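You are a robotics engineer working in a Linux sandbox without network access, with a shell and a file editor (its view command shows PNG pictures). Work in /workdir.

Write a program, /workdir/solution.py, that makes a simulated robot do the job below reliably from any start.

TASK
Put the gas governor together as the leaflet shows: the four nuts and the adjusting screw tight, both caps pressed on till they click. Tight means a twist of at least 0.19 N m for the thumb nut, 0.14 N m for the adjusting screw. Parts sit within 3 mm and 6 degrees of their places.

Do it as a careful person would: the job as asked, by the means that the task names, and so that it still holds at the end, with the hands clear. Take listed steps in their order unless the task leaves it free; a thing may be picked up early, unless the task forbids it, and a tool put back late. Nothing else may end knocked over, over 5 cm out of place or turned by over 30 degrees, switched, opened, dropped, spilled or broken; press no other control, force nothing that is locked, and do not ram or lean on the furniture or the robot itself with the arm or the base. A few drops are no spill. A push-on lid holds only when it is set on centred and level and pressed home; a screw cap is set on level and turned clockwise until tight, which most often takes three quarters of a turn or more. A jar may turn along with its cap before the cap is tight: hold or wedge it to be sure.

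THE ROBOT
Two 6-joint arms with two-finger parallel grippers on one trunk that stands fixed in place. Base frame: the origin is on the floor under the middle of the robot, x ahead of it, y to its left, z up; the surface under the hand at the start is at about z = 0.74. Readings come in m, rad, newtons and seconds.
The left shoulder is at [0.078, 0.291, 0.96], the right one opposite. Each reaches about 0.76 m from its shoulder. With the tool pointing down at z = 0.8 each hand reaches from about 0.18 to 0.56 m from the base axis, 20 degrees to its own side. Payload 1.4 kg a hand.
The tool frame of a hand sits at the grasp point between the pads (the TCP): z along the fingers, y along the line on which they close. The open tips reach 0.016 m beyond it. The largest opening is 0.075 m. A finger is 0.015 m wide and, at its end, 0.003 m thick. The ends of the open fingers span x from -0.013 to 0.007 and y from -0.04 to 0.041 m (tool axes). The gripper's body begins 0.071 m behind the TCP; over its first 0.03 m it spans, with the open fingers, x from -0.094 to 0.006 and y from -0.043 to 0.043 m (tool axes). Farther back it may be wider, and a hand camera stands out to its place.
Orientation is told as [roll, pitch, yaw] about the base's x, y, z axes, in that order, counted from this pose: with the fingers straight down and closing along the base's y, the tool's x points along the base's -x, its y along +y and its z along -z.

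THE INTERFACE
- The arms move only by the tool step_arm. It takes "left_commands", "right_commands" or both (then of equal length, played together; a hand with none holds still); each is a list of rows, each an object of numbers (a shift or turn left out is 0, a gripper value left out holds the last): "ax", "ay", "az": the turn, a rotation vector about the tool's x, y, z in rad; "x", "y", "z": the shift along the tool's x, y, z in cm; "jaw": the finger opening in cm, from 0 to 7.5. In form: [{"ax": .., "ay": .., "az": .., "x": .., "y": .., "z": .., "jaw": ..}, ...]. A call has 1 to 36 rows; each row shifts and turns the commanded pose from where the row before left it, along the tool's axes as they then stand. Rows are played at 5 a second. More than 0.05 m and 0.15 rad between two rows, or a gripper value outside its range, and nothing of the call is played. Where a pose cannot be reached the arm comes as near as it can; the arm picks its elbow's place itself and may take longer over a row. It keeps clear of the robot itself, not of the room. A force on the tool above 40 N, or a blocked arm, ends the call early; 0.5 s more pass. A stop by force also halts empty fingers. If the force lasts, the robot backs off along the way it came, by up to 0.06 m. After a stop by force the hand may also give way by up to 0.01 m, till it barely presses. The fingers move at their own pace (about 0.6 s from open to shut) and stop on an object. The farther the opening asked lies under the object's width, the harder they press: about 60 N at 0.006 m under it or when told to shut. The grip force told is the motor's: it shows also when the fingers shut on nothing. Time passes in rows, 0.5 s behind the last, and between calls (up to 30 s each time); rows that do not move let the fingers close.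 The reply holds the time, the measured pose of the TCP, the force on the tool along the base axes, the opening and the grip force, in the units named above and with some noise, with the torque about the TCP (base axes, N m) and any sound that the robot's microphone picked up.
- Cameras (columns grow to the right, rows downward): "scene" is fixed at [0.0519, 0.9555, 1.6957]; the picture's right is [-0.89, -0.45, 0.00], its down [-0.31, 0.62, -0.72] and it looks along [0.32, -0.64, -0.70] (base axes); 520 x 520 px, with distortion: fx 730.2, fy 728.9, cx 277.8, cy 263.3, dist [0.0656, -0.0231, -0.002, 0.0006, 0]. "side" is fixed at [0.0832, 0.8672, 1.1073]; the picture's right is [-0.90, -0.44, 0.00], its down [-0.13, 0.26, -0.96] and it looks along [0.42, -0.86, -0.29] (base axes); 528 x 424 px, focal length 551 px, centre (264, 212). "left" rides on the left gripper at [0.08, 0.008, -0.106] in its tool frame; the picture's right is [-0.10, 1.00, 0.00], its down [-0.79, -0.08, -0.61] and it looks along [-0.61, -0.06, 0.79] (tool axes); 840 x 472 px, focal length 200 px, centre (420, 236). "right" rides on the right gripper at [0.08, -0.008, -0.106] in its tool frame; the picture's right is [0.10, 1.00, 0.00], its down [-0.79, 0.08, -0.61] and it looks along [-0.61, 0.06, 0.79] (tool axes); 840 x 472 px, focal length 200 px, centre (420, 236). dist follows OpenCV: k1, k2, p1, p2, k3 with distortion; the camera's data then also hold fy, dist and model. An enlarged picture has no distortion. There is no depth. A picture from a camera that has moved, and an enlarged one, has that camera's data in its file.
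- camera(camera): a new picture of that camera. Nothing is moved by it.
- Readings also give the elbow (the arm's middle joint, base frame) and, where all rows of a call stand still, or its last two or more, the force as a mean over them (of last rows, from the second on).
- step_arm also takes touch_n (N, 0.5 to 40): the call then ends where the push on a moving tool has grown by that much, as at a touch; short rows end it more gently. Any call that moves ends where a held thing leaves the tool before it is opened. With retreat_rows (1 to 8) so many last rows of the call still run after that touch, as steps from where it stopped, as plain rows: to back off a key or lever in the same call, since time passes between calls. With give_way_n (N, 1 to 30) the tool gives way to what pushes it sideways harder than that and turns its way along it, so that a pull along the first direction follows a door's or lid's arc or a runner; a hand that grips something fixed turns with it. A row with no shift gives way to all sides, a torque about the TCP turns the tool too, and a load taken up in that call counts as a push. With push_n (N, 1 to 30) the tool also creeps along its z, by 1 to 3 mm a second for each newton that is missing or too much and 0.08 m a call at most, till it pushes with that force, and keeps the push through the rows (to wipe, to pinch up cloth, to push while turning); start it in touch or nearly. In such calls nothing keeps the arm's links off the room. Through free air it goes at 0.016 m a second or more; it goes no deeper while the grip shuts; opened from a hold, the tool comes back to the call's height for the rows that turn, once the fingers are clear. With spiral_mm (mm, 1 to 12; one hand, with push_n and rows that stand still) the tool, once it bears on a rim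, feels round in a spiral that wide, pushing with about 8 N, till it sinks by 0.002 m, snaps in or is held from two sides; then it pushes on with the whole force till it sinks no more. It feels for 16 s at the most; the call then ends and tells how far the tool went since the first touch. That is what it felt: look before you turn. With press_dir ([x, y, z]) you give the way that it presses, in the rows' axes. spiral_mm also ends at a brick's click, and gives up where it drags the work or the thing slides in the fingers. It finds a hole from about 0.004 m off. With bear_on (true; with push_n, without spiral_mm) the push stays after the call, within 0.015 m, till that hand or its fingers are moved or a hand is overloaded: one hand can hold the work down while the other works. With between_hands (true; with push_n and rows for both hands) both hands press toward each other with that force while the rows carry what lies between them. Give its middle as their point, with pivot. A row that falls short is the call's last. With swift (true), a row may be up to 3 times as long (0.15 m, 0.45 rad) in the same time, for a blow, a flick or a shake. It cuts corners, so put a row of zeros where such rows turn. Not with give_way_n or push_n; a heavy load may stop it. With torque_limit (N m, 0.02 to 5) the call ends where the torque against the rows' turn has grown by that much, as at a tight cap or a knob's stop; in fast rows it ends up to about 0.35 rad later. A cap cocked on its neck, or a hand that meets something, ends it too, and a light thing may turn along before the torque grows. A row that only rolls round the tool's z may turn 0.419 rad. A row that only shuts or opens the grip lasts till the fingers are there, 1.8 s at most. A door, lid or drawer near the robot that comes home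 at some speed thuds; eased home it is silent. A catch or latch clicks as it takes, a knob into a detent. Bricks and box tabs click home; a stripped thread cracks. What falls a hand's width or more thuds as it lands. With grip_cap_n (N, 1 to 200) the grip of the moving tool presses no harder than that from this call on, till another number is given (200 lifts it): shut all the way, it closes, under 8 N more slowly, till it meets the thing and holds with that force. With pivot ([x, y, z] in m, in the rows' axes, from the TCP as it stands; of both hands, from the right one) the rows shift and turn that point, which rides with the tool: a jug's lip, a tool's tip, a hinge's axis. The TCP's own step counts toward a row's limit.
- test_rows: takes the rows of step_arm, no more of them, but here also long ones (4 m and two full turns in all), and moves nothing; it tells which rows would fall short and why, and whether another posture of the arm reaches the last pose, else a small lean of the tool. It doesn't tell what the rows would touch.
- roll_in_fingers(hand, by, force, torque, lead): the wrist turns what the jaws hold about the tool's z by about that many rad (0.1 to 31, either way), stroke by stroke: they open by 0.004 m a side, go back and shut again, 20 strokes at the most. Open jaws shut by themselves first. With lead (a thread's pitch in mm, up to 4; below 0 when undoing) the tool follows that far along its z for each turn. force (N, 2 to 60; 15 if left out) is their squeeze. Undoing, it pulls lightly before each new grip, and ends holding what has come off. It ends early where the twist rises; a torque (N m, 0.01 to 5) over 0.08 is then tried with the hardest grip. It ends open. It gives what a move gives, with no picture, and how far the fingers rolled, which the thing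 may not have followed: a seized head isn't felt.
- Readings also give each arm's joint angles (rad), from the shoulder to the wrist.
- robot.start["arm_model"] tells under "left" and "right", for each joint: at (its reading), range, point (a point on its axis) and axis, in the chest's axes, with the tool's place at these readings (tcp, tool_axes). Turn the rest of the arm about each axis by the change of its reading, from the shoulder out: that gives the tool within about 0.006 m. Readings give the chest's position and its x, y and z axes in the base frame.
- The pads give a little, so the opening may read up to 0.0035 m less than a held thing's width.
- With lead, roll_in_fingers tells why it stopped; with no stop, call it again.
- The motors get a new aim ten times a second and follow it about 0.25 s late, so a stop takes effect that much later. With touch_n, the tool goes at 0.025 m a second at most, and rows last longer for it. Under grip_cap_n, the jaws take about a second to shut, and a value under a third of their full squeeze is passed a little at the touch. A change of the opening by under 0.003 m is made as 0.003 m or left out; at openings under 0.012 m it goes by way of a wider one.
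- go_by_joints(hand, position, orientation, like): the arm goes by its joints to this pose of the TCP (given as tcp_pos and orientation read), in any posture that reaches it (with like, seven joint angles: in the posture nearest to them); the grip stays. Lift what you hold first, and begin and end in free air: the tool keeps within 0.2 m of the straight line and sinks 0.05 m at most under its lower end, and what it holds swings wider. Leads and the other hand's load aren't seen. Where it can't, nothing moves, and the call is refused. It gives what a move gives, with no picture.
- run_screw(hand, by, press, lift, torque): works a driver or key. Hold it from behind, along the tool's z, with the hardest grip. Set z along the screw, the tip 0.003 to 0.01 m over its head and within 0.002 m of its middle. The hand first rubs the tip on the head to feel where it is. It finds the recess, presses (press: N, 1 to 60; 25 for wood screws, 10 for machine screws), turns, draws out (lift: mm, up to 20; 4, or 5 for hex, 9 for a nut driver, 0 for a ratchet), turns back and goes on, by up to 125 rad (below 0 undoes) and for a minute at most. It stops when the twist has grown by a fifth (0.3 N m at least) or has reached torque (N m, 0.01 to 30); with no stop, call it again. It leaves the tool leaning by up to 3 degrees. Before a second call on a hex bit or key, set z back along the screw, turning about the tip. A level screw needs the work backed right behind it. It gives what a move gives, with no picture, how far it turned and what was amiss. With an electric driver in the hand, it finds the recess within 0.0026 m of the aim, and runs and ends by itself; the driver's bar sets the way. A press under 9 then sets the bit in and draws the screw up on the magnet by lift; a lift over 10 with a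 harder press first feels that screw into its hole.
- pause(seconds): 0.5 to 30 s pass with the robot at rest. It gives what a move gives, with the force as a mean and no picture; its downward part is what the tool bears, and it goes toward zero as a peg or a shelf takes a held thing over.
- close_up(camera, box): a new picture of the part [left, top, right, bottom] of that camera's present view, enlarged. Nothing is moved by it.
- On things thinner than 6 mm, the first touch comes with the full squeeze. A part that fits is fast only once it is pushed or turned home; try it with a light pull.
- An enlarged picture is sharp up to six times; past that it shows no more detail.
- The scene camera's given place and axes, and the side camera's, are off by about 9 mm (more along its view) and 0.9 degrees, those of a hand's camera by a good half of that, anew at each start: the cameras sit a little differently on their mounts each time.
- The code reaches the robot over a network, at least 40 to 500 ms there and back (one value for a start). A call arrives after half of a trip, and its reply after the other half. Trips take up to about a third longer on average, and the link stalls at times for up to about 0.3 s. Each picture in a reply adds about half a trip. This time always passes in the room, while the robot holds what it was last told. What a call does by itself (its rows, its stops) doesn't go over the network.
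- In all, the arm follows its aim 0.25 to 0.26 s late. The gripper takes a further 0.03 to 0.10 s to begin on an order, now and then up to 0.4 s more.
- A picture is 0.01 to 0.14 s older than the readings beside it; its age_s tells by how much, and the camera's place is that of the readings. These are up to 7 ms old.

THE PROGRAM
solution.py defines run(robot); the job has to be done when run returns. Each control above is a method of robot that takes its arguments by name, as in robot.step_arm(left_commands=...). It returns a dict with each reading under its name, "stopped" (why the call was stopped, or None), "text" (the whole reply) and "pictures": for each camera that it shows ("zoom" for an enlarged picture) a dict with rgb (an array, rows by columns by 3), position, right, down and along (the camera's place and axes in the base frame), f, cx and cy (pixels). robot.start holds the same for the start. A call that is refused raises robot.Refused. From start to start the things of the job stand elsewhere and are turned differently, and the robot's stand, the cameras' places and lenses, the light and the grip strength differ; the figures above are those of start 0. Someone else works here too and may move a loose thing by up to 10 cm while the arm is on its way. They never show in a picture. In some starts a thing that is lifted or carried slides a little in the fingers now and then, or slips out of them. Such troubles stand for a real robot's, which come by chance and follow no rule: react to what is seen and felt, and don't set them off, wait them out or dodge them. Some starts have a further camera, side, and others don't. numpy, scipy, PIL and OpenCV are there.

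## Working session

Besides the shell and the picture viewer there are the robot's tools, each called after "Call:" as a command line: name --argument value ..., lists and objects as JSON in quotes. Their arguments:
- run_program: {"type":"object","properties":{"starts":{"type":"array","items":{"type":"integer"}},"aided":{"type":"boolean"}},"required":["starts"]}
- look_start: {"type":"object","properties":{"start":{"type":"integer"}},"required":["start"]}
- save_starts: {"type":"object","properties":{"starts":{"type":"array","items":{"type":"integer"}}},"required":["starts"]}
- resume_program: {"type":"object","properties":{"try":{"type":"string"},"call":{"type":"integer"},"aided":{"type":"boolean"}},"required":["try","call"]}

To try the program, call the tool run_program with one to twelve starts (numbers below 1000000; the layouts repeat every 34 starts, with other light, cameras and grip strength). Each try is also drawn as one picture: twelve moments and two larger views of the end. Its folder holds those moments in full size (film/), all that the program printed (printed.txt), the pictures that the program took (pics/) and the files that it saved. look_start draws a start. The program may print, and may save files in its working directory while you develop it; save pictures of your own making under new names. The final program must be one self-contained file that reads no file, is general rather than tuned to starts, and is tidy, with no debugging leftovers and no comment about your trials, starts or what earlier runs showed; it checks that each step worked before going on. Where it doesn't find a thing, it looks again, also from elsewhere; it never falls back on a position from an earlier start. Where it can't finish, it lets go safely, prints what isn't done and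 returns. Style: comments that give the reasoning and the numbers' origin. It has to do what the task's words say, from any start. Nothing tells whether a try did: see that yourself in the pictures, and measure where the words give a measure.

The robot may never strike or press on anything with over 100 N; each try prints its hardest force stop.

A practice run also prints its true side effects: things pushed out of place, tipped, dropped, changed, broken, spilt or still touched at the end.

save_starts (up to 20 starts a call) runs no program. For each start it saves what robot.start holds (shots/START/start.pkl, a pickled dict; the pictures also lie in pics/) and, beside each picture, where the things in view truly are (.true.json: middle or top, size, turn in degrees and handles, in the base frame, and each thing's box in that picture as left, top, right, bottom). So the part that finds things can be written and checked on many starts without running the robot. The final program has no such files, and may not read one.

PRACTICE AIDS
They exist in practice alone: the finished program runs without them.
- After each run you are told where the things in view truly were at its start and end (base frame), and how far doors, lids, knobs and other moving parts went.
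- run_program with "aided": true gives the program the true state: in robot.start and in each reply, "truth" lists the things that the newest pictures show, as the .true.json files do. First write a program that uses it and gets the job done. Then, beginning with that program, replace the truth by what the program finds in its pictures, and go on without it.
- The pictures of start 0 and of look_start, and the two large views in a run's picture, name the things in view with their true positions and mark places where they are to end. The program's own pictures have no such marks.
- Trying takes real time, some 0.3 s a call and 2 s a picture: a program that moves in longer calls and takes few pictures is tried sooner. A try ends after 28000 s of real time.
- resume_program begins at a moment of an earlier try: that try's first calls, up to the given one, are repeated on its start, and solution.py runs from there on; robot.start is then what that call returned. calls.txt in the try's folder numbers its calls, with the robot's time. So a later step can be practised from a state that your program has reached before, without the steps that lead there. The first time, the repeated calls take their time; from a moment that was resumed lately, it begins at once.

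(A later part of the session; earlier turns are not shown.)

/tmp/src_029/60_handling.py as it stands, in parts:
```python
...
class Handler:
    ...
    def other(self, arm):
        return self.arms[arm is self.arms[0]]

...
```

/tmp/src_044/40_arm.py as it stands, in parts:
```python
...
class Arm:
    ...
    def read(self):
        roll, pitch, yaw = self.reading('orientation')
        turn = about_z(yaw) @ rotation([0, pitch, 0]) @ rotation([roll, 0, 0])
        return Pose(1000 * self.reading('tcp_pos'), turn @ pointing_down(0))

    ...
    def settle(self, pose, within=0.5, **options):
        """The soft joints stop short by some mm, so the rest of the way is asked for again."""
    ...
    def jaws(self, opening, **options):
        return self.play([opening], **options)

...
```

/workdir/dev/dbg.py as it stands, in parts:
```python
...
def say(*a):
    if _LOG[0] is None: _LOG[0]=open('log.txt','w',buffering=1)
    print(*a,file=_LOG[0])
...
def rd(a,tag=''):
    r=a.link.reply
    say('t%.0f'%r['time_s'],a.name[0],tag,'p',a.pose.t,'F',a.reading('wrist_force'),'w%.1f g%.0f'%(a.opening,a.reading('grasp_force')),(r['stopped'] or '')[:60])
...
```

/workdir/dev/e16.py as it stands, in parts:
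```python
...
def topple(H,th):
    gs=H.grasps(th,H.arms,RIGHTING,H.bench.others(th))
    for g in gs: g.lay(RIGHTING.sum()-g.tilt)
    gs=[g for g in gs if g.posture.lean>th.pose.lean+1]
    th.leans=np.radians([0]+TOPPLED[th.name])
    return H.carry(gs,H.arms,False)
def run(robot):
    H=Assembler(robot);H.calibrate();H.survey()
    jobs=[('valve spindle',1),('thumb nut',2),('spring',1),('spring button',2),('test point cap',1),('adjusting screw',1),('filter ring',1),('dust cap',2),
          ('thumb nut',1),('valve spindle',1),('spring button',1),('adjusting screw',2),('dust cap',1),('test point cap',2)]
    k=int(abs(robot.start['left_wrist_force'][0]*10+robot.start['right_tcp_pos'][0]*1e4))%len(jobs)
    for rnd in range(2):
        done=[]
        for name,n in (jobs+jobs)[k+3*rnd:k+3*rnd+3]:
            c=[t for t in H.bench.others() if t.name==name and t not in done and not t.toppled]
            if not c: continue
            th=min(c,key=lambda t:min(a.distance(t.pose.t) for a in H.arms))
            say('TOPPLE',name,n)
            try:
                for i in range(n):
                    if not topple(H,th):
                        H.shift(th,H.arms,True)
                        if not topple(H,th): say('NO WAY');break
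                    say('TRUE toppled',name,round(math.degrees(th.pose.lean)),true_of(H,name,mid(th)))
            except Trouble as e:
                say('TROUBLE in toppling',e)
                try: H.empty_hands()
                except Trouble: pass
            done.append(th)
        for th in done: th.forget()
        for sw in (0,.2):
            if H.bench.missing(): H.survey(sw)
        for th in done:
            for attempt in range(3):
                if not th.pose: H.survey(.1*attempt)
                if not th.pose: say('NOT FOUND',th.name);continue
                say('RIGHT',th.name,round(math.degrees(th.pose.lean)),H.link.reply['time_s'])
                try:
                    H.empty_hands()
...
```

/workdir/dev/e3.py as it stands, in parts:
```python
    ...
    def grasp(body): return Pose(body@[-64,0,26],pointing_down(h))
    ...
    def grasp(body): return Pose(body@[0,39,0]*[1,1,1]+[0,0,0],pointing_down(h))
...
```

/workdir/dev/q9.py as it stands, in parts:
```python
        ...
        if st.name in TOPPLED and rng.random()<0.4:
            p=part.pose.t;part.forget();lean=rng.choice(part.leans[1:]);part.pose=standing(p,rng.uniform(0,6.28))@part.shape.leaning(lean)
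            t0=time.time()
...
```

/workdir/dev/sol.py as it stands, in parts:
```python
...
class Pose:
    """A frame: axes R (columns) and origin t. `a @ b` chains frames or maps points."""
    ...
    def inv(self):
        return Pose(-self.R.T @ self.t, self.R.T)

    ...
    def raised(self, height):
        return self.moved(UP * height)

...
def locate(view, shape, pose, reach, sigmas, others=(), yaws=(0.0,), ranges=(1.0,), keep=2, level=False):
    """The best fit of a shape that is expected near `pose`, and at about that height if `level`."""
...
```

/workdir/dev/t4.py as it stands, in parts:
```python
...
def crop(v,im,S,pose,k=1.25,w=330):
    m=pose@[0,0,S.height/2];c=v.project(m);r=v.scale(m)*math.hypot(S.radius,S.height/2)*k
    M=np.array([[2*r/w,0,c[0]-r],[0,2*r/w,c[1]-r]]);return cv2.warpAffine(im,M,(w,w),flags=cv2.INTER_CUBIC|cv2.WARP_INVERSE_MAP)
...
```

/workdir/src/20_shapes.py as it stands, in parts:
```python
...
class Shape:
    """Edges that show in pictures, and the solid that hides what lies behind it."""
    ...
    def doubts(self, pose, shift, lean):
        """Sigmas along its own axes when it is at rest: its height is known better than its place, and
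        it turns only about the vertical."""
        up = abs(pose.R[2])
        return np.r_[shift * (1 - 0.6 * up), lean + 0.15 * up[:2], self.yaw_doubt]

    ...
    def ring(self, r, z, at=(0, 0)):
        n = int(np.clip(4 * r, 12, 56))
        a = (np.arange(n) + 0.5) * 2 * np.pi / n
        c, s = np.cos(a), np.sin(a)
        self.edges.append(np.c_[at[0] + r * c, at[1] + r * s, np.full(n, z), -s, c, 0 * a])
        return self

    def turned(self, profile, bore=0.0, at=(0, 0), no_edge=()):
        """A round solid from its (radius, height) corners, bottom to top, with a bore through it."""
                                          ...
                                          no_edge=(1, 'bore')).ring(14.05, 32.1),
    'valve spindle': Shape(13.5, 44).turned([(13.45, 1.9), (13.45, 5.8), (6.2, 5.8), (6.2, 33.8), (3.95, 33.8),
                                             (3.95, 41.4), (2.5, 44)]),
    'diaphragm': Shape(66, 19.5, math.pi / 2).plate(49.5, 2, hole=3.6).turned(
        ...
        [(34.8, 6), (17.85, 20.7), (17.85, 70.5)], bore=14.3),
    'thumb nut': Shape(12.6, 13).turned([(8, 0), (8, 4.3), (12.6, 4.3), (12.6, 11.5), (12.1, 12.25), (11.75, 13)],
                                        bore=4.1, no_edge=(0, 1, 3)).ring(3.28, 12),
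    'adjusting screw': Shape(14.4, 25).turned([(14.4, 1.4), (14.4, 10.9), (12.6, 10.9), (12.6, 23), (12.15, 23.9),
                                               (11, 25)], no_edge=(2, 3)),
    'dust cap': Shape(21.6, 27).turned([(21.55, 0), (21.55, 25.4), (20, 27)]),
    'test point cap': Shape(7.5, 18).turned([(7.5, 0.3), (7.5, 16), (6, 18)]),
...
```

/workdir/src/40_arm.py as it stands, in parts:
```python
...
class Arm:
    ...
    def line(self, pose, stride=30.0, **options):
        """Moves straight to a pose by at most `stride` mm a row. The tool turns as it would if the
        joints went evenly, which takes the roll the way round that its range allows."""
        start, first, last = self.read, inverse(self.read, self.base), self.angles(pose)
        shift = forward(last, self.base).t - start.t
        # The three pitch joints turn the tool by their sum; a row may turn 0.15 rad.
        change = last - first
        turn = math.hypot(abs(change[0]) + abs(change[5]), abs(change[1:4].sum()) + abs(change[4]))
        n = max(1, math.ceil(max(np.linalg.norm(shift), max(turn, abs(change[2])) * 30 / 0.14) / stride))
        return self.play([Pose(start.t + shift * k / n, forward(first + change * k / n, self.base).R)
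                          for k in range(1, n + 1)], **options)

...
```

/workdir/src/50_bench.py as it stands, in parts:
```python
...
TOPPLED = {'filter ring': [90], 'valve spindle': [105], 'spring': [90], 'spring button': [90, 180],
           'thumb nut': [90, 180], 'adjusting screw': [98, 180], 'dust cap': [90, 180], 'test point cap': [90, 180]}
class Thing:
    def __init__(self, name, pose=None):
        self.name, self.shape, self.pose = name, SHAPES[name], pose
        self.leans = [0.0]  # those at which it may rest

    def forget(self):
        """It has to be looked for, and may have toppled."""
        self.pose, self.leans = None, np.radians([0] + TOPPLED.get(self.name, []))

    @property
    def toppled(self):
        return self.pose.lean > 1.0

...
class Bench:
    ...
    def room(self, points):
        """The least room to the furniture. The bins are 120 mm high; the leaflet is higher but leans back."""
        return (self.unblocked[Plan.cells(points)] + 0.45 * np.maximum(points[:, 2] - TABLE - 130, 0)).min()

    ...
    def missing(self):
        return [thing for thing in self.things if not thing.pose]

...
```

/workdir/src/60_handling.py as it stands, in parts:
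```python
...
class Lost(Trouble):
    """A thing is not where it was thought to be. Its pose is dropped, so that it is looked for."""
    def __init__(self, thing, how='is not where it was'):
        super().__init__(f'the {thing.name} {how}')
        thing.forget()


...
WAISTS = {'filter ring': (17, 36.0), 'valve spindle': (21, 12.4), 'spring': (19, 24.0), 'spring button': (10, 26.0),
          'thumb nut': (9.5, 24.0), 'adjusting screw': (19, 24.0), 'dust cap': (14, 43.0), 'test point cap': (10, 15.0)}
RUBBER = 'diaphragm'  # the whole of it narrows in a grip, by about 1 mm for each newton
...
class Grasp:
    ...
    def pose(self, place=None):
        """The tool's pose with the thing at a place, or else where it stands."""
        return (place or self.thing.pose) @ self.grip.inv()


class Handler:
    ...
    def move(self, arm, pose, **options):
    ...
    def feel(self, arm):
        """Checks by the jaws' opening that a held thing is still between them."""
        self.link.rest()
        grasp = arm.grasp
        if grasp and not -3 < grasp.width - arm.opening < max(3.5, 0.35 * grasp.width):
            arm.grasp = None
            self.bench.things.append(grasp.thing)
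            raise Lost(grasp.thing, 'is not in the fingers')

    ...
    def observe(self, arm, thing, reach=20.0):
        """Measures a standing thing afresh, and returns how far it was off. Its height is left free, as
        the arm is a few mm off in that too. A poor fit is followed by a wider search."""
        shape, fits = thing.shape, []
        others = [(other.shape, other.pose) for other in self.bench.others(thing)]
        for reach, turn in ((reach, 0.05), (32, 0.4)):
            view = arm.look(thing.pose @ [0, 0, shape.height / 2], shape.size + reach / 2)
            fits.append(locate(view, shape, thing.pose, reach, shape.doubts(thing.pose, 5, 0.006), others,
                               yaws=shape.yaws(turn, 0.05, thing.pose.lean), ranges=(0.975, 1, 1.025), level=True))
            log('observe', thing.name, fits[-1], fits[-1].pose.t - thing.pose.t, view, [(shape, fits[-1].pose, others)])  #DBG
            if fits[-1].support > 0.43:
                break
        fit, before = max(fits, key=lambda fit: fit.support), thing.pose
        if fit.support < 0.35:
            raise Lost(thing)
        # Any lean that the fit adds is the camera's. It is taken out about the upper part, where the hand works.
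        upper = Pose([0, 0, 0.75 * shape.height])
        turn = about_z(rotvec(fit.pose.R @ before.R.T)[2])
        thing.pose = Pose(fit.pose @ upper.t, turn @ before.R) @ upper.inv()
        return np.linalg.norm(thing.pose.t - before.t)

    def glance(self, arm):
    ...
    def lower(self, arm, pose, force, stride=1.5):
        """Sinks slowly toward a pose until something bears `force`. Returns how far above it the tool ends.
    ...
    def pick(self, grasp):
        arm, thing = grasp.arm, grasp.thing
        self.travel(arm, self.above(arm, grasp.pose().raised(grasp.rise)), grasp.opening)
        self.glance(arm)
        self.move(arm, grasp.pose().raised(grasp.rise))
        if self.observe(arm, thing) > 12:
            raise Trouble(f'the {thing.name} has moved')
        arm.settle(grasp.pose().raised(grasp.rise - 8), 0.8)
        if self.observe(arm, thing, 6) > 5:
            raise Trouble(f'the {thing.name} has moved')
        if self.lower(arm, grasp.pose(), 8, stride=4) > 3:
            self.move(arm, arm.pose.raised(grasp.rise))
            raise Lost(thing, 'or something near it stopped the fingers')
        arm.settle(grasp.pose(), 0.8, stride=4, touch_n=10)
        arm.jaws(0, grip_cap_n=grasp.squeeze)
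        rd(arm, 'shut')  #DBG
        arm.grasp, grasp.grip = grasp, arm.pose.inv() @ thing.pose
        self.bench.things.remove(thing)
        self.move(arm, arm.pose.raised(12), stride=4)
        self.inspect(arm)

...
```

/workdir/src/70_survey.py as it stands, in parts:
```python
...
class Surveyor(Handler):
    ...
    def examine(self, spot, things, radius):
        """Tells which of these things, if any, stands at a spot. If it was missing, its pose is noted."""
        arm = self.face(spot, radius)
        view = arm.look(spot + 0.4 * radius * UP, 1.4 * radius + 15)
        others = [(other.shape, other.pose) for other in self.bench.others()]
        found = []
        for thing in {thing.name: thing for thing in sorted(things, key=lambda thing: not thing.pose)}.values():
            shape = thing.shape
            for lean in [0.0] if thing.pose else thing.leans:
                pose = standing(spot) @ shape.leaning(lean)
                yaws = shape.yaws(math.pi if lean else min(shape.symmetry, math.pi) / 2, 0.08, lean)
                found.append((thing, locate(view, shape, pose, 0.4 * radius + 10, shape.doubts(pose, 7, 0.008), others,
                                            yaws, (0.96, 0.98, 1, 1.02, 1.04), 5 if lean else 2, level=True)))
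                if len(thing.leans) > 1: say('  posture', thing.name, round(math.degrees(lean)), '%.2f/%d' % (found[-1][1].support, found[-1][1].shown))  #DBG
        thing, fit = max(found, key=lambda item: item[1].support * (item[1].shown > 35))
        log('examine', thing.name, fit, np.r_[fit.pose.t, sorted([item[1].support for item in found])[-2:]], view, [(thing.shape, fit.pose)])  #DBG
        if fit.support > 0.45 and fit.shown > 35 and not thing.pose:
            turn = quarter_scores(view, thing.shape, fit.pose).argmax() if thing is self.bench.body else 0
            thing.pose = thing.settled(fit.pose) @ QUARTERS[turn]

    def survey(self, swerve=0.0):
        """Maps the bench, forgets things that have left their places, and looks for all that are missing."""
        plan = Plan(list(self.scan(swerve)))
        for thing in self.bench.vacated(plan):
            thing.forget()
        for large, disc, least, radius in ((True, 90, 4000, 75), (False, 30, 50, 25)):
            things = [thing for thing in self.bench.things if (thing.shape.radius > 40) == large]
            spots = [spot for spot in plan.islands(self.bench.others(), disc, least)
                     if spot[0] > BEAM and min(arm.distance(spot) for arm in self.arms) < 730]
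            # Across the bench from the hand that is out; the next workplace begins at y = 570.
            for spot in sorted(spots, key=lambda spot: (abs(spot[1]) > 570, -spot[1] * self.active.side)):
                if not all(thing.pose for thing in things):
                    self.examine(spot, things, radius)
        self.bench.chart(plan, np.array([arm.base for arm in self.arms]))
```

```bash
cd /workdir; python3 - <<'E'
import re
def sub(f,a,b):
    f='src/'+f;s=open(f).read();assert s.count(a)==1,(f,a,s.count(a));open(f,'w').write(s.replace(a,b))
# shapes: undersides
sub('20_shapes.py',"""    'valve spindle': Shape(13.5, 44).turned([(13.45, 1.9), (13.45, 5.8), (6.2, 5.8), (6.2, 33.8), (3.95, 33.8),
                                             (3.95, 41.4), (2.5, 44)]),""","""    'valve spindle': Shape(13.5, 44).turned([(11.6, 0), (13.45, 1.9), (13.45, 5.8), (6.2, 5.8), (6.2, 33.8),
                                             (3.95, 33.8), (3.95, 41.4), (2.5, 44)]),""")
sub('20_shapes.py',"""    'adjusting screw': Shape(14.4, 25).turned([(14.4, 1.4), (14.4, 10.9), (12.6, 10.9), (12.6, 23), (12.15, 23.9),
                                               (11, 25)], no_edge=(2, 3)),
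    'dust cap': Shape(21.6, 27).turned([(21.55, 0), (21.55, 25.4), (20, 27)]),""","""    'adjusting screw': Shape(14.4, 25).turned([(13, 0), (14.4, 1.4), (14.4, 10.9), (12.6, 10.9), (12.6, 23),
                                               (12.15, 23.9), (11, 25)], no_edge=(3, 4)),
    'dust cap': Shape(21.6, 27).turned([(21.55, 0), (21.55, 25.4), (20, 27)]).ring(18.5, 0),""")
sub('40_arm.py',"""        turn = math.hypot(abs(change[0]) + abs(change[5]), abs(change[1:4].sum()) + abs(change[4]))""",
"""        turn = abs(change[0]) + math.hypot(change[1:4].sum(), change[4]) + abs(change[5])""")
sub('50_bench.py',"""        self.leans = [0.0]  # those at which it may rest

    def forget(self):
        \"\"\"It has to be looked for, and may have toppled.\"\"\"
        self.pose, self.leans = None, np.radians([0] + TOPPLED.get(self.name, []))
""","""        self.leans = np.radians([0] + TOPPLED.get(name, []))
        self.steady = True  # there is no reason to think that it has toppled
""")
sub('60_handling.py',"        thing.forget()\n","        thing.pose = None\n")
sub('70_survey.py',"            thing.forget()\n","            thing.pose = None\n")
sub('60_handling.py',"'adjusting screw': (19, 24.0), 'dust cap'","'adjusting screw': (10, 28.5), 'dust cap'")
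sub('60_handling.py',"if grasp and not -3 < grasp.width - arm.opening < max(3.5, 0.35 * grasp.width):","if grasp and grasp.width - arm.opening > max(3.5, 0.35 * grasp.width):")
sub('60_handling.py',"""        thing.pose = Pose(fit.pose @ upper.t, turn @ before.R) @ upper.inv()
""","""        thing.pose = Pose(fit.pose @ upper.t, turn @ before.R) @ upper.inv()
        thing.steady = not thing.toppled
""")
sub('60_handling.py',"""        if self.lower(arm, grasp.pose(), 8, stride=4) > 3:
            self.move(arm, arm.pose.raised(grasp.rise))
            raise Lost(thing, 'or something near it stopped the fingers')
        arm.settle(grasp.pose(), 0.8, stride=4, touch_n=10)
        arm.jaws(0, grip_cap_n=grasp.squeeze)
        rd(arm, 'shut')  #DBG
""","""        thing.steady = False
        if self.lower(arm, grasp.pose(), 8, stride=4) < 3:
            arm.settle(grasp.pose(), 0.8, stride=4, touch_n=10)
            arm.jaws(0, grip_cap_n=grasp.squeeze)
            rd(arm, 'shut')  #DBG
        if arm.opening > grasp.width + 4:
            arm.jaws(grasp.opening)
            self.move(arm, arm.pose.raised(grasp.rise), stride=8)
            raise Lost(thing, 'or something near it stopped the fingers')
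""")
sub('70_survey.py',"""        others = [(other.shape, other.pose) for other in self.bench.others()]
        found = []
        for thing in {thing.name: thing for thing in sorted(things, key=lambda thing: not thing.pose)}.values():
            shape = thing.shape
            for lean in [0.0] if thing.pose else thing.leans:
""","""        # One thing of each kind: a missing one, or else the nearest, which may be all that there is here.
        things = sorted(things, key=lambda thing: -np.linalg.norm(thing.pose.t - spot) if thing.pose else 0)
        found = []
        for thing in {thing.name: thing for thing in things}.values():
            shape, others = thing.shape, [(other.shape, other.pose) for other in self.bench.others(thing)]
            for lean in [0.0] if thing.steady else thing.leans:
""")
sub('70_survey.py',"""                found.append((thing, locate(view, shape, pose, 0.4 * radius + 10, shape.doubts(pose, 7, 0.008), others,
                                            yaws, (0.96, 0.98, 1, 1.02, 1.04), 5 if lean else 2, level=True)))
                if len(thing.leans) > 1: say(""","""                reach = 0.4 * radius + 10 + 0.25 * shape.height * math.sin(lean)
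                found.append((thing, locate(view, shape, pose, reach, shape.doubts(pose, 7, 0.008), others, yaws,
                                            (0.96, 0.98, 1, 1.02, 1.04), 5 if lean else 2, level=True)))
                if not all(t.steady for t in things): say(""")
sub('70_survey.py',"""        thing, fit = max(found, key=lambda item: item[1].support * (item[1].shown > 35))
""","""        # A short outline is easily found in a part of a longer one.
        thing, fit = max(found, key=lambda item: item[1].support * item[1].shown ** 0.25 * (item[1].shown > 35))
""")
sub('70_survey.py',"""            # Across the bench from the hand that is out; the next workplace begins at y = 570.
            for spot in sorted(spots, key=lambda spot: (abs(spot[1]) > 570, -spot[1] * self.active.side)):
                if not all(thing.pose for thing in things):
                    self.examine(spot, things, radius)
""","""            # Across the bench from the hand that is out. Last come spots that may be bits of furniture, or
            # belong to the next workplace, which begins at y = 570.
            for spot in sorted(spots, key=lambda spot: (abs(spot[1]) > 570, self.bench.room(spot[None]) < 25,
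                                                        -spot[1] * self.active.side)):
                if not all(thing.pose for thing in things):
                    self.examine(spot, things, radius)
        for thing in self.bench.missing():
            thing.steady = False
""")
s=open('dev/e16.py').read()
s=s.replace("    th.leans=np.radians([0]+TOPPLED[th.name])\n","").replace("for th in done: th.forget()","for th in done:\n            if th in H.bench.things: th.pose=None")
open('dev/e16.py','w').write(s)
s=open('dev/q9.py').read().replace("part.forget();","");open('dev/q9.py','w').write(s)
E
grep -n "forget" src/*.py; ls runs/045_start0 runs/045_start0/pics | head -20; grep -n "tpc\|test point cap 180" -r runs/045_start*/log.txt | grep TRUE
```

```text
src/70_survey.py:163:        """Maps the bench, forgets things that have left their places, and looks for all that are missing."""
runs/045_start0:
calls.txt
dbg
film
film.png
log.txt
pics
printed.txt
solution.py

runs/045_start0/pics:
000_left.json
000_left.png
000_right.json
000_right.png
000_scene.json
000_scene.png
000_side.json
000_side.png
005_zoom.json
```

```bash
cd /workdir; for r in 042 043; do for f in runs/${r}_start*/log.txt; do grep -B6 " shut " $f | grep -A6 "observe diaphragm" | grep shut | sed 's/.* w/w/' ; done; done | tr '\n' ' '; python3 - <<'E'
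from PIL import Image
fs=['runs/045_start0/dbg/047.jpg','runs/045_start2/dbg/101.jpg','runs/045_start1/dbg/050.jpg','runs/045_start0/dbg/104.jpg','runs/045_start10/dbg/058.jpg','runs/045_start4/dbg/053.jpg']
W=Image.new('RGB',(1800,1200))
for i,f in enumerate(fs):
    im=Image.open(f);w,h=im.size;W.paste(im.crop((w//2-150,h//2-150,w//2+150,h//2+150)).resize((600,600),Image.LANCZOS),(600*(i%3),600*(i//3)))
W.save('/tmp/m.png')
E
```

```text
w21.8 g15  w26.2 g2  w24.3 g3  w22.6 g18  w24.0 g2  w25.8 g2  w22.6 g1  w23.6 g2  w24.1 g1  w26.1 g2  w25.8 g3  w26.3 g1  w23.3 g2  w22.5 g1  w56.7 g53  w24.0 g2  w26.0 g1  w25.6 g17  w26.0 g2  w26.0 g1  w24.6 g4  w26.2 g1  w24.4 g3  w33.7 g53  w25.7 g2  
```

View /tmp/m.png

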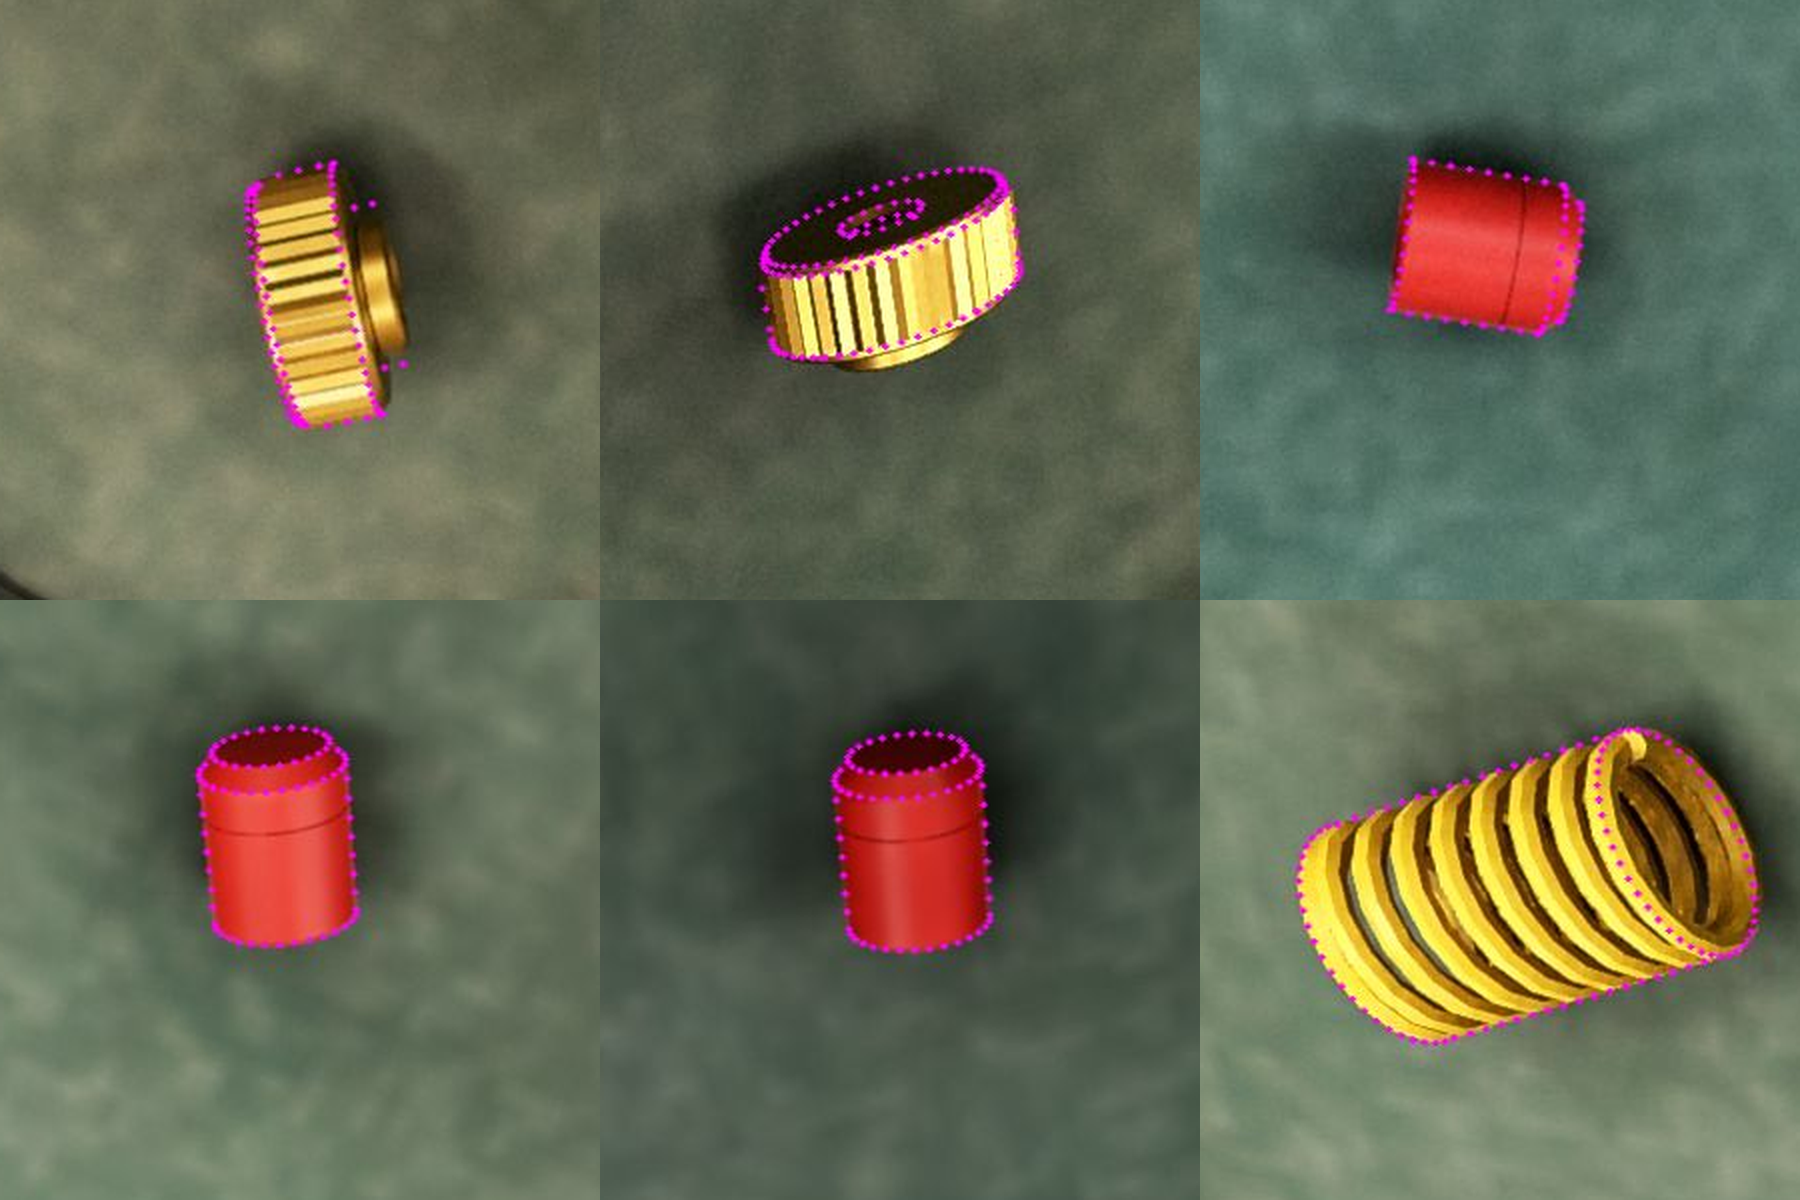

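```bash
cd /workdir; python3 - <<'E'
def sub(f,a,b):
    f='src/'+f;s=open(f).read();assert s.count(a)==1,(f,a,s.count(a));open(f,'w').write(s.replace(a,b))
sub('20_shapes.py',"""    'thumb nut': Shape(12.6, 13).turned([(8, 0), (8, 4.3), (12.6, 4.3), (12.6, 11.5), (12.1, 12.25), (11.75, 13)],
                                        bore=4.1, no_edge=(0, 1, 3)).ring(3.28, 12),""","""    'thumb nut': Shape(12.6, 13).turned([(6.5, 0), (6.5, 3), (11.6, 3), (12.6, 4.3), (12.6, 11.5), (12.1, 12.25),
                                         (11.75, 13)], bore=4.1, no_edge=(1, 2, 4)).ring(3.28, 12),""")
s=open('dev/e16.py').read()
s=s.replace("""jobs=[('valve spindle',1),('thumb nut',2),('spring',1),('spring button',2),('test point cap',1),('adjusting screw',1),('filter ring',1),('dust cap',2),
          ('thumb nut',1),('valve spindle',1),('spring button',1),('adjusting screw',2),('dust cap',1),('test point cap',2)]""",
"""jobs=[('valve spindle',1),('thumb nut',2),('adjusting screw',1),('spring',1),('test point cap',2),('dust cap',2),('spring button',2),('adjusting screw',2),('thumb nut',1)]""")
s=s.replace("range(2):\n        done","range(1):\n        done").replace("[k+3*rnd:k+3*rnd+3]","[k:k+4]")
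open('dev/e16.py','w').write(s)
E
python3 dev/build.py dev/dbg.py dev/e16.py
```

```text
(no output)
```

Call:
run_program --starts '[34,3,2,4,5,7,10,13]' --aided true

```text
start 34: the program ran to its end; ended at 967 s after 766 calls; force stops 0; side effects: none; picture: runs/046_start34/film.png
truly, at the start (base frame, m): governor body middle [0.5, 0.113, 0.775], turned -97.0 degrees; filter ring middle [0.297, 0.059, 0.756], turned 43.0 degrees; valve spindle middle [0.408, 0.408, 0.762], turned 124.0 degrees; diaphragm middle [0.504, 0.297, 0.75], turned 113.0 degrees; spring middle [0.367, 0.097, 0.759], turned -91.0 degrees; spring button middle [0.373, 0.141, 0.747], turned -89.0 degrees; governor cover middle [0.47, -0.093, 0.775], turned -90.0 degrees; thumb nut middle [0.613, 0.149, 0.746], turned 26.0 degrees; thumb nut middle [0.446, -0.003, 0.746], turned 119.0 degrees; thumb nut middle [0.546, -0.19, 0.746], turned 40.0 degrees; thumb nut middle [0.622, 0.092, 0.746], turned 66.0 degrees; adjusting screw middle [0.351, -0.039, 0.752], turned 51.0 degrees; dust cap middle [0.37, -0.223, 0.753], turned -128.0 degrees; test point cap middle [0.483, 0.474, 0.749], turned 118.0 degrees
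truly, at the end (base frame, m):

start 3: the program ran to its end; ended at 1047 s after 728 calls; force stops 0; side effects: none; picture: runs/046_start3/film.png
truly, at the start (base frame, m): governor body middle [0.286, 0.168, 0.775], turned -34.0 degrees; filter ring middle [0.269, 0.288, 0.756], turned -76.0 degrees; valve spindle middle [0.391, 0.477, 0.762], turned -64.0 degrees; diaphragm middle [0.535, 0.479, 0.75], turned -93.0 degrees; spring middle [0.409, 0.367, 0.759], turned 169.0 degrees; spring button middle [0.241, 0.422, 0.747], turned 63.0 degrees; governor cover middle [0.477, 0.014, 0.775], turned -76.0 degrees; thumb nut middle [0.348, -0.048, 0.746], turned -141.0 degrees; thumb nut middle [0.252, 0.028, 0.746], turned -143.0 degrees; thumb nut middle [0.385, 0.019, 0.746], turned 170.0 degrees; thumb nut middle [0.516, 0.191, 0.746], turned 91.0 degrees; adjusting screw middle [0.288, -0.164, 0.752], turned -101.0 degrees; dust cap middle [0.461, -0.099, 0.753], turned -160.0 degrees; test point cap middle [0.465, 0.348, 0.749], turned 155.0 degrees; governor leaflet middle [0.697, 0.181, 0.873], turned -88.0 degrees
truly, at the end (base frame, m): governor body middle [0.286, 0.168, 0.775], turned -34.0 degrees; filter ring middle [0.269, 0.288, 0.756], turned -76.0 degrees; valve spindle middle [0.391, 0.477, 0.762], turned -64.0 degrees; diaphragm middle [0.535, 0.479, 0.75], turned -93.0 degrees; spring middle [0.409, 0.367, 0.759], turned 169.0 degrees; spring button middle [0.296, 0.472, 0.748], turned 87.0 degrees; governor cover middle [0.477, 0.014, 0.775], turned -76.0 degrees; thumb nut middle [0.348, -0.048, 0.746], turned -141.0 degrees; thumb nut middle [0.266, 0.037, 0.746], turned -177.0 degrees; thumb nut middle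 [0.385, 0.019, 0.746], turned 170.0 degrees; thumb nut middle [0.516, 0.191, 0.746], turned 91.0 degrees; adjusting screw middle [0.339, -0.185, 0.752], turned -38.0 degrees; dust cap middle [0.441, -0.122, 0.753], turned -148.0 degrees; test point cap middle [0.465, 0.348, 0.749], turned 155.0 degrees; swirl disc middle [0.395, 0.82, 0.791], turned -90.0 degrees

start 2: the program ran to its end; ended at 1035 s after 841 calls; force stops 0; side effects: none; picture: runs/046_start2/film.png
truly, at the start (base frame, m): governor body middle [0.487, 0.187, 0.775], turned -75.0 degrees; filter ring middle [0.258, 0.111, 0.756], turned -16.0 degrees; valve spindle middle [0.381, 0.211, 0.762], turned -169.0 degrees; diaphragm middle [0.518, 0.366, 0.75], turned 58.0 degrees; spring middle [0.418, 0.311, 0.759], turned 38.0 degrees; spring button middle [0.472, 0.488, 0.747], turned -24.0 degrees; governor cover middle [0.494, 0.004, 0.775], turned 39.0 degrees; thumb nut middle [0.305, -0.092, 0.746], turned -124.0 degrees; thumb nut middle [0.292, 0.398, 0.746], turned -112.0 degrees; thumb nut middle [0.293, 0.249, 0.746], turned -174.0 degrees; thumb nut middle [0.371, -0.036, 0.746], turned -164.0 degrees; adjusting screw middle [0.397, -0.221, 0.752], turned 154.0 degrees; dust cap middle [0.408, -0.148, 0.753], turned -19.0 degrees; test point cap middle [0.401, 0.504, 0.749], turned 107.0 degrees
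truly, at the end (base frame, m): governor body middle [0.487, 0.187, 0.775], turned -75.0 degrees; filter ring middle [0.258, 0.111, 0.756], turned -16.0 degrees; valve spindle middle [0.372, 0.177, 0.762], turned -151.0 degrees; diaphragm middle [0.518, 0.366, 0.75], turned 58.0 degrees; spring middle [0.414, 0.312, 0.759], turned 31.0 degrees; spring button middle [0.44, 0.448, 0.748], turned -19.0 degrees; governor cover middle [0.494, 0.004, 0.775], turned 39.0 degrees; thumb nut middle [0.305, -0.092, 0.746], turned -124.0 degrees; thumb nut middle [0.292, 0.398, 0.746], turned -112.0 degrees; thumb nut middle [0.352, 0.275, 0.752], turned 86.0 degrees; thumb nut middle [0.371, -0.036, 0.746], turned -164.0 degrees; adjusting screw middle [0.284, -0.02, 0.752], turned 46.0 degrees; dust cap middle [0.408, -0.148, 0.753], turned -19.0 degrees; test point cap middle [0.401, 0.504, 0.749], turned 107.0 degrees

start 4: the program ran to its end; ended at 698 s after 609 calls; force stops 0; side effects: none; picture: runs/046_start4/film.png
truly, at the start (base frame, m): governor body middle [0.441, 0.26, 0.775], turned -91.0 degrees; filter ring middle [0.55, 0.287, 0.756], turned -154.0 degrees; valve spindle middle [0.55, 0.473, 0.762], turned -130.0 degrees; diaphragm middle [0.292, 0.179, 0.75], turned 156.0 degrees; spring middle [0.358, 0.445, 0.759], turned -105.0 degrees; spring button middle [0.25, 0.312, 0.747], turned -68.0 degrees; governor cover middle [0.594, 0.102, 0.775], turned -84.0 degrees; thumb nut middle [0.621, 0.208, 0.746], turned -51.0 degrees; thumb nut middle [0.43, -0.071, 0.746], turned 168.0 degrees; thumb nut middle [0.559, -0.151, 0.746], turned 110.0 degrees; thumb nut middle [0.476, 0.02, 0.746], turned 31.0 degrees; adjusting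 screw middle [0.616, -0.055, 0.752], turned 38.0 degrees; dust cap middle [0.431, 0.126, 0.753], turned 125.0 degrees; test point cap middle [0.38, 0.38, 0.749], turned -104.0 degrees
truly, at the end (base frame, m): governor body middle [0.441, 0.26, 0.775], turned -91.0 degrees; filter ring middle [0.55, 0.287, 0.756], turned -154.0 degrees; valve spindle middle [0.442, 0.421, 0.762], turned -129.0 degrees; diaphragm middle [0.292, 0.179, 0.75], turned 156.0 degrees; spring middle [0.334, 0.439, 0.759], turned 16.0 degrees; spring button middle [0.25, 0.312, 0.747], turned -68.0 degrees; governor cover middle [0.594, 0.102, 0.775], turned -84.0 degrees; thumb nut middle [0.621, 0.208, 0.746], turned -51.0 degrees; thumb nut middle [0.409, -0.067, 0.746], turned -27.0 degrees; thumb nut middle [0.559, -0.151, 0.746], turned 110.0 degrees; thumb nut middle [0.476, 0.02, 0.746], turned 31.0 degrees; adjusting screw middle [0.4, -0.138, 0.752], turned 70.0 degrees; dust cap middle [0.431, 0.126, 0.753], turned 125.0 degrees; test point cap middle [0.38, 0.38, 0.749], turned -104.0 degrees

start 5: the program ran to its end; ended at 929 s after 790 calls; force stops 0; side effects: none; picture: runs/046_start5/film.png
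truly, at the start (base frame, m): governor body middle [0.55, -0.053, 0.775], turned 17.0 degrees; filter ring middle [0.411, 0.129, 0.756], turned 14.0 degrees; valve spindle middle [0.331, 0.251, 0.762], turned 90.0 degrees; diaphragm middle [0.597, 0.346, 0.75], turned 25.0 degrees; spring middle [0.427, -0.032, 0.759], turned -90.0 degrees; spring button middle [0.474, 0.175, 0.747], turned 38.0 degrees; governor cover middle [0.406, -0.317, 0.775], turned -86.0 degrees; thumb nut middle [0.375, 0.016, 0.746], turned -91.0 degrees; thumb nut middle [0.524, -0.164, 0.746], turned 37.0 degrees; thumb nut middle [0.632, -0.237, 0.746], turned 114.0 degrees; thumb nut middle [0.304, -0.02, 0.746], turned 117.0 degrees; adjusting screw middle [0.53, 0.104, 0.752], turned -108.0 degrees; dust cap middle [0.517, -0.232, 0.753], turned 75.0 degrees; test point cap middle [0.359, 0.14, 0.749], turned 130.0 degrees
truly, at the end (base frame, m): governor body middle [0.55, -0.053, 0.775], turned 17.0 degrees; filter ring middle [0.411, 0.129, 0.756], turned 14.0 degrees; valve spindle middle [0.331, 0.251, 0.762], turned 90.0 degrees; diaphragm middle [0.597, 0.346, 0.75], turned 25.0 degrees; spring middle [0.427, -0.032, 0.759], turned -90.0 degrees; spring button middle [0.47, 0.19, 0.748], turned -127.0 degrees; governor cover middle [0.406, -0.317, 0.775], turned -86.0 degrees; thumb nut middle [0.375, 0.016, 0.746], turned -91.0 degrees; thumb nut middle [0.524, -0.164, 0.746], turned 37.0 degrees; thumb nut middle [0.632, -0.237, 0.746], turned 114.0 degrees; thumb nut middle [0.321, -0.033, 0.746], turned 110.0 degrees; adjusting screw middle [0.47, 0.269, 0.752], turned -117.0 degrees; dust cap middle [0.451, -0.198, 0.753], turned 111.0 degrees; test point cap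 middle [0.359, 0.14, 0.749], turned 130.0 degrees; swirl disc middle [0.495, 0.62, 0.791], turned -90.0 degrees; swirl disc rest middle [0.495, 0.62, 0.745], turned -90.0 degrees

start 7: the program ran to its end; ended at 1142 s after 918 calls; force stops 0; side effects: none; picture: runs/046_start7/film.png
truly, at the start (base frame, m): governor body middle [0.4, 0.222, 0.775], turned 82.0 degrees; filter ring middle [0.421, -0.173, 0.756], turned -100.0 degrees; valve spindle middle [0.46, 0.065, 0.762], turned 25.0 degrees; diaphragm middle [0.563, 0.265, 0.75], turned -167.0 degrees; spring middle [0.282, 0.241, 0.759], turned -97.0 degrees; spring button middle [0.4, 0.076, 0.747], turned -71.0 degrees; governor cover middle [0.317, -0.317, 0.775], turned -168.0 degrees; thumb nut middle [0.455, -0.079, 0.746], turned 56.0 degrees; thumb nut middle [0.532, -0.154, 0.746], turned -5.0 degrees; thumb nut middle [0.529, 0.022, 0.746], turned 93.0 degrees; thumb nut middle [0.558, -0.328, 0.746], turned 78.0 degrees; adjusting screw middle [0.36, -0.049, 0.752], turned -90.0 degrees; dust cap middle [0.288, -0.169, 0.753], turned -107.0 degrees; test point cap middle [0.307, 0.344, 0.749], turned -157.0 degrees
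truly, at the end (base frame, m): governor body middle [0.4, 0.222, 0.775], turned 82.0 degrees; filter ring middle [0.421, -0.173, 0.756], turned -100.0 degrees; valve spindle middle [0.46, 0.065, 0.762], turned 25.0 degrees; diaphragm middle [0.563, 0.265, 0.75], turned -167.0 degrees; spring middle [0.282, 0.241, 0.759], turned -97.0 degrees; spring button middle [0.316, 0.066, 0.748], turned 135.0 degrees; governor cover middle [0.317, -0.317, 0.775], turned -168.0 degrees; thumb nut middle [0.455, -0.079, 0.746], turned 56.0 degrees; thumb nut middle [0.532, -0.154, 0.746], turned -5.0 degrees; thumb nut middle [0.529, 0.022, 0.746], turned 93.0 degrees; thumb nut middle [0.558, -0.328, 0.746], turned 78.0 degrees; adjusting screw middle [0.357, -0.008, 0.752], turned -86.0 degrees; dust cap middle [0.29, -0.073, 0.753], turned 127.0 degrees; test point cap middle [0.351, 0.343, 0.749], turned 159.0 degrees

start 10: the program ran to its end; ended at 948 s after 769 calls; force stops 0; side effects: none; picture: runs/046_start10/film.png
truly, at the start (base frame, m): governor body middle [0.503, 0.026, 0.775], turned -94.0 degrees; filter ring middle [0.384, 0.135, 0.756], turned 174.0 degrees; valve spindle middle [0.533, 0.137, 0.762], turned -20.0 degrees; diaphragm middle [0.454, 0.332, 0.75], turned 36.0 degrees; spring middle [0.612, 0.24, 0.759], turned 48.0 degrees; spring button middle [0.282, 0.13, 0.747], turned 30.0 degrees; governor cover middle [0.535, -0.286, 0.775], turned -64.0 degrees; thumb nut middle [0.334, 0.031, 0.746], turned -120.0 degrees; thumb nut middle [0.563, -0.177, 0.746], turned 54.0 degrees; thumb nut middle [0.53, -0.104, 0.746], turned -147.0 degrees; thumb nut middle [0.391, -0.181, 0.746], turned 116.0 degrees;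 adjusting screw middle [0.309, -0.217, 0.752], turned -130.0 degrees; dust cap middle [0.41, -0.095, 0.753], turned 24.0 degrees; test point cap middle [0.56, 0.279, 0.749], turned -29.0 degrees; swirl disc middle [0.445, 0.67, 0.791], turned -90.0 degrees; swirl disc rest middle [0.445, 0.67, 0.745], turned -90.0 degrees
truly, at the end (base frame, m): governor body middle [0.503, 0.026, 0.775], turned -94.0 degrees; filter ring middle [0.384, 0.135, 0.756], turned 174.0 degrees; valve spindle middle [0.533, 0.137, 0.762], turned -20.0 degrees; diaphragm middle [0.454, 0.332, 0.75], turned 36.0 degrees; spring middle [0.362, -0.033, 0.759], turned -141.0 degrees; spring button middle [0.29, 0.082, 0.748], turned 77.0 degrees; governor cover middle [0.535, -0.286, 0.775], turned -64.0 degrees; thumb nut middle [0.334, 0.031, 0.746], turned -120.0 degrees; thumb nut middle [0.563, -0.177, 0.746], turned 54.0 degrees; thumb nut middle [0.53, -0.104, 0.746], turned -147.0 degrees; thumb nut middle [0.391, -0.181, 0.746], turned 116.0 degrees; adjusting screw middle [0.309, -0.217, 0.752], turned -130.0 degrees; dust cap middle [0.421, -0.094, 0.753], turned 39.0 degrees; test point cap middle [0.414, 0.223, 0.749], turned -101.0 degrees; swirl disc middle [0.445, 0.67, 0.791], turned -90.0 degrees; swirl disc rest middle [0.445, 0.67, 0.745], turned -90.0 degrees

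start 13: the program ran to its end; ended at 1506 s after 951 calls; force stops 0; side effects: none; picture: runs/046_start13/film.png
truly, at the start (base frame, m): governor body middle [0.478, 0.166, 0.775], turned -88.0 degrees; filter ring middle [0.519, 0.513, 0.756], turned -24.0 degrees; valve spindle middle [0.37, 0.118, 0.762], turned 70.0 degrees; diaphragm middle [0.511, 0.352, 0.75], turned 106.0 degrees; spring middle [0.376, 0.395, 0.759], turned -82.0 degrees; spring button middle [0.283, 0.371, 0.747], turned 105.0 degrees; governor cover middle [0.543, -0.047, 0.775], turned 145.0 degrees; thumb nut middle [0.353, -0.008, 0.746], turned 119.0 degrees; thumb nut middle [0.292, 0.29, 0.746], turned 25.0 degrees; thumb nut middle [0.287, -0.157, 0.746], turned -101.0 degrees; thumb nut middle [0.266, 0.026, 0.746], turned -104.0 degrees; adjusting screw middle [0.623, 0.154, 0.752], turned -80.0 degrees; dust cap middle [0.552, -0.172, 0.753], turned 116.0 degrees; test point cap middle [0.425, 0.295, 0.749], turned 168.0 degrees
truly, at the end (base frame, m): governor body middle [0.478, 0.166, 0.775], turned -88.0 degrees; filter ring middle [0.44, 0.49, 0.756], turned -112.0 degrees; valve spindle middle [0.365, 0.08, 0.762], turned 61.0 degrees; diaphragm middle [0.511, 0.352, 0.75], turned 106.0 degrees; spring middle [0.359, 0.397, 0.759], turned -56.0 degrees; spring button middle [0.283, 0.371, 0.747], turned 105.0 degrees; governor cover middle [0.543, -0.047, 0.775], turned 145.0 degrees; thumb nut middle [0.353, -0.008, 0.746], turned 119.0 degrees; thumb nut middle [0.352, 0.295, 0.746], turned 74.0 degrees; thumb nut middle [0.287, -0.157, 0.746], turned -101.0 degrees; thumb nut middle [0.266, 0.026, 0.746], turned -104.0 degrees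; adjusting screw middle [0.367, 0.206, 0.754], turned -41.0 degrees; dust cap middle [0.473, -0.201, 0.753], turned 131.0 degrees; test point cap middle [0.425, 0.295, 0.749], turned 168.0 degrees
```

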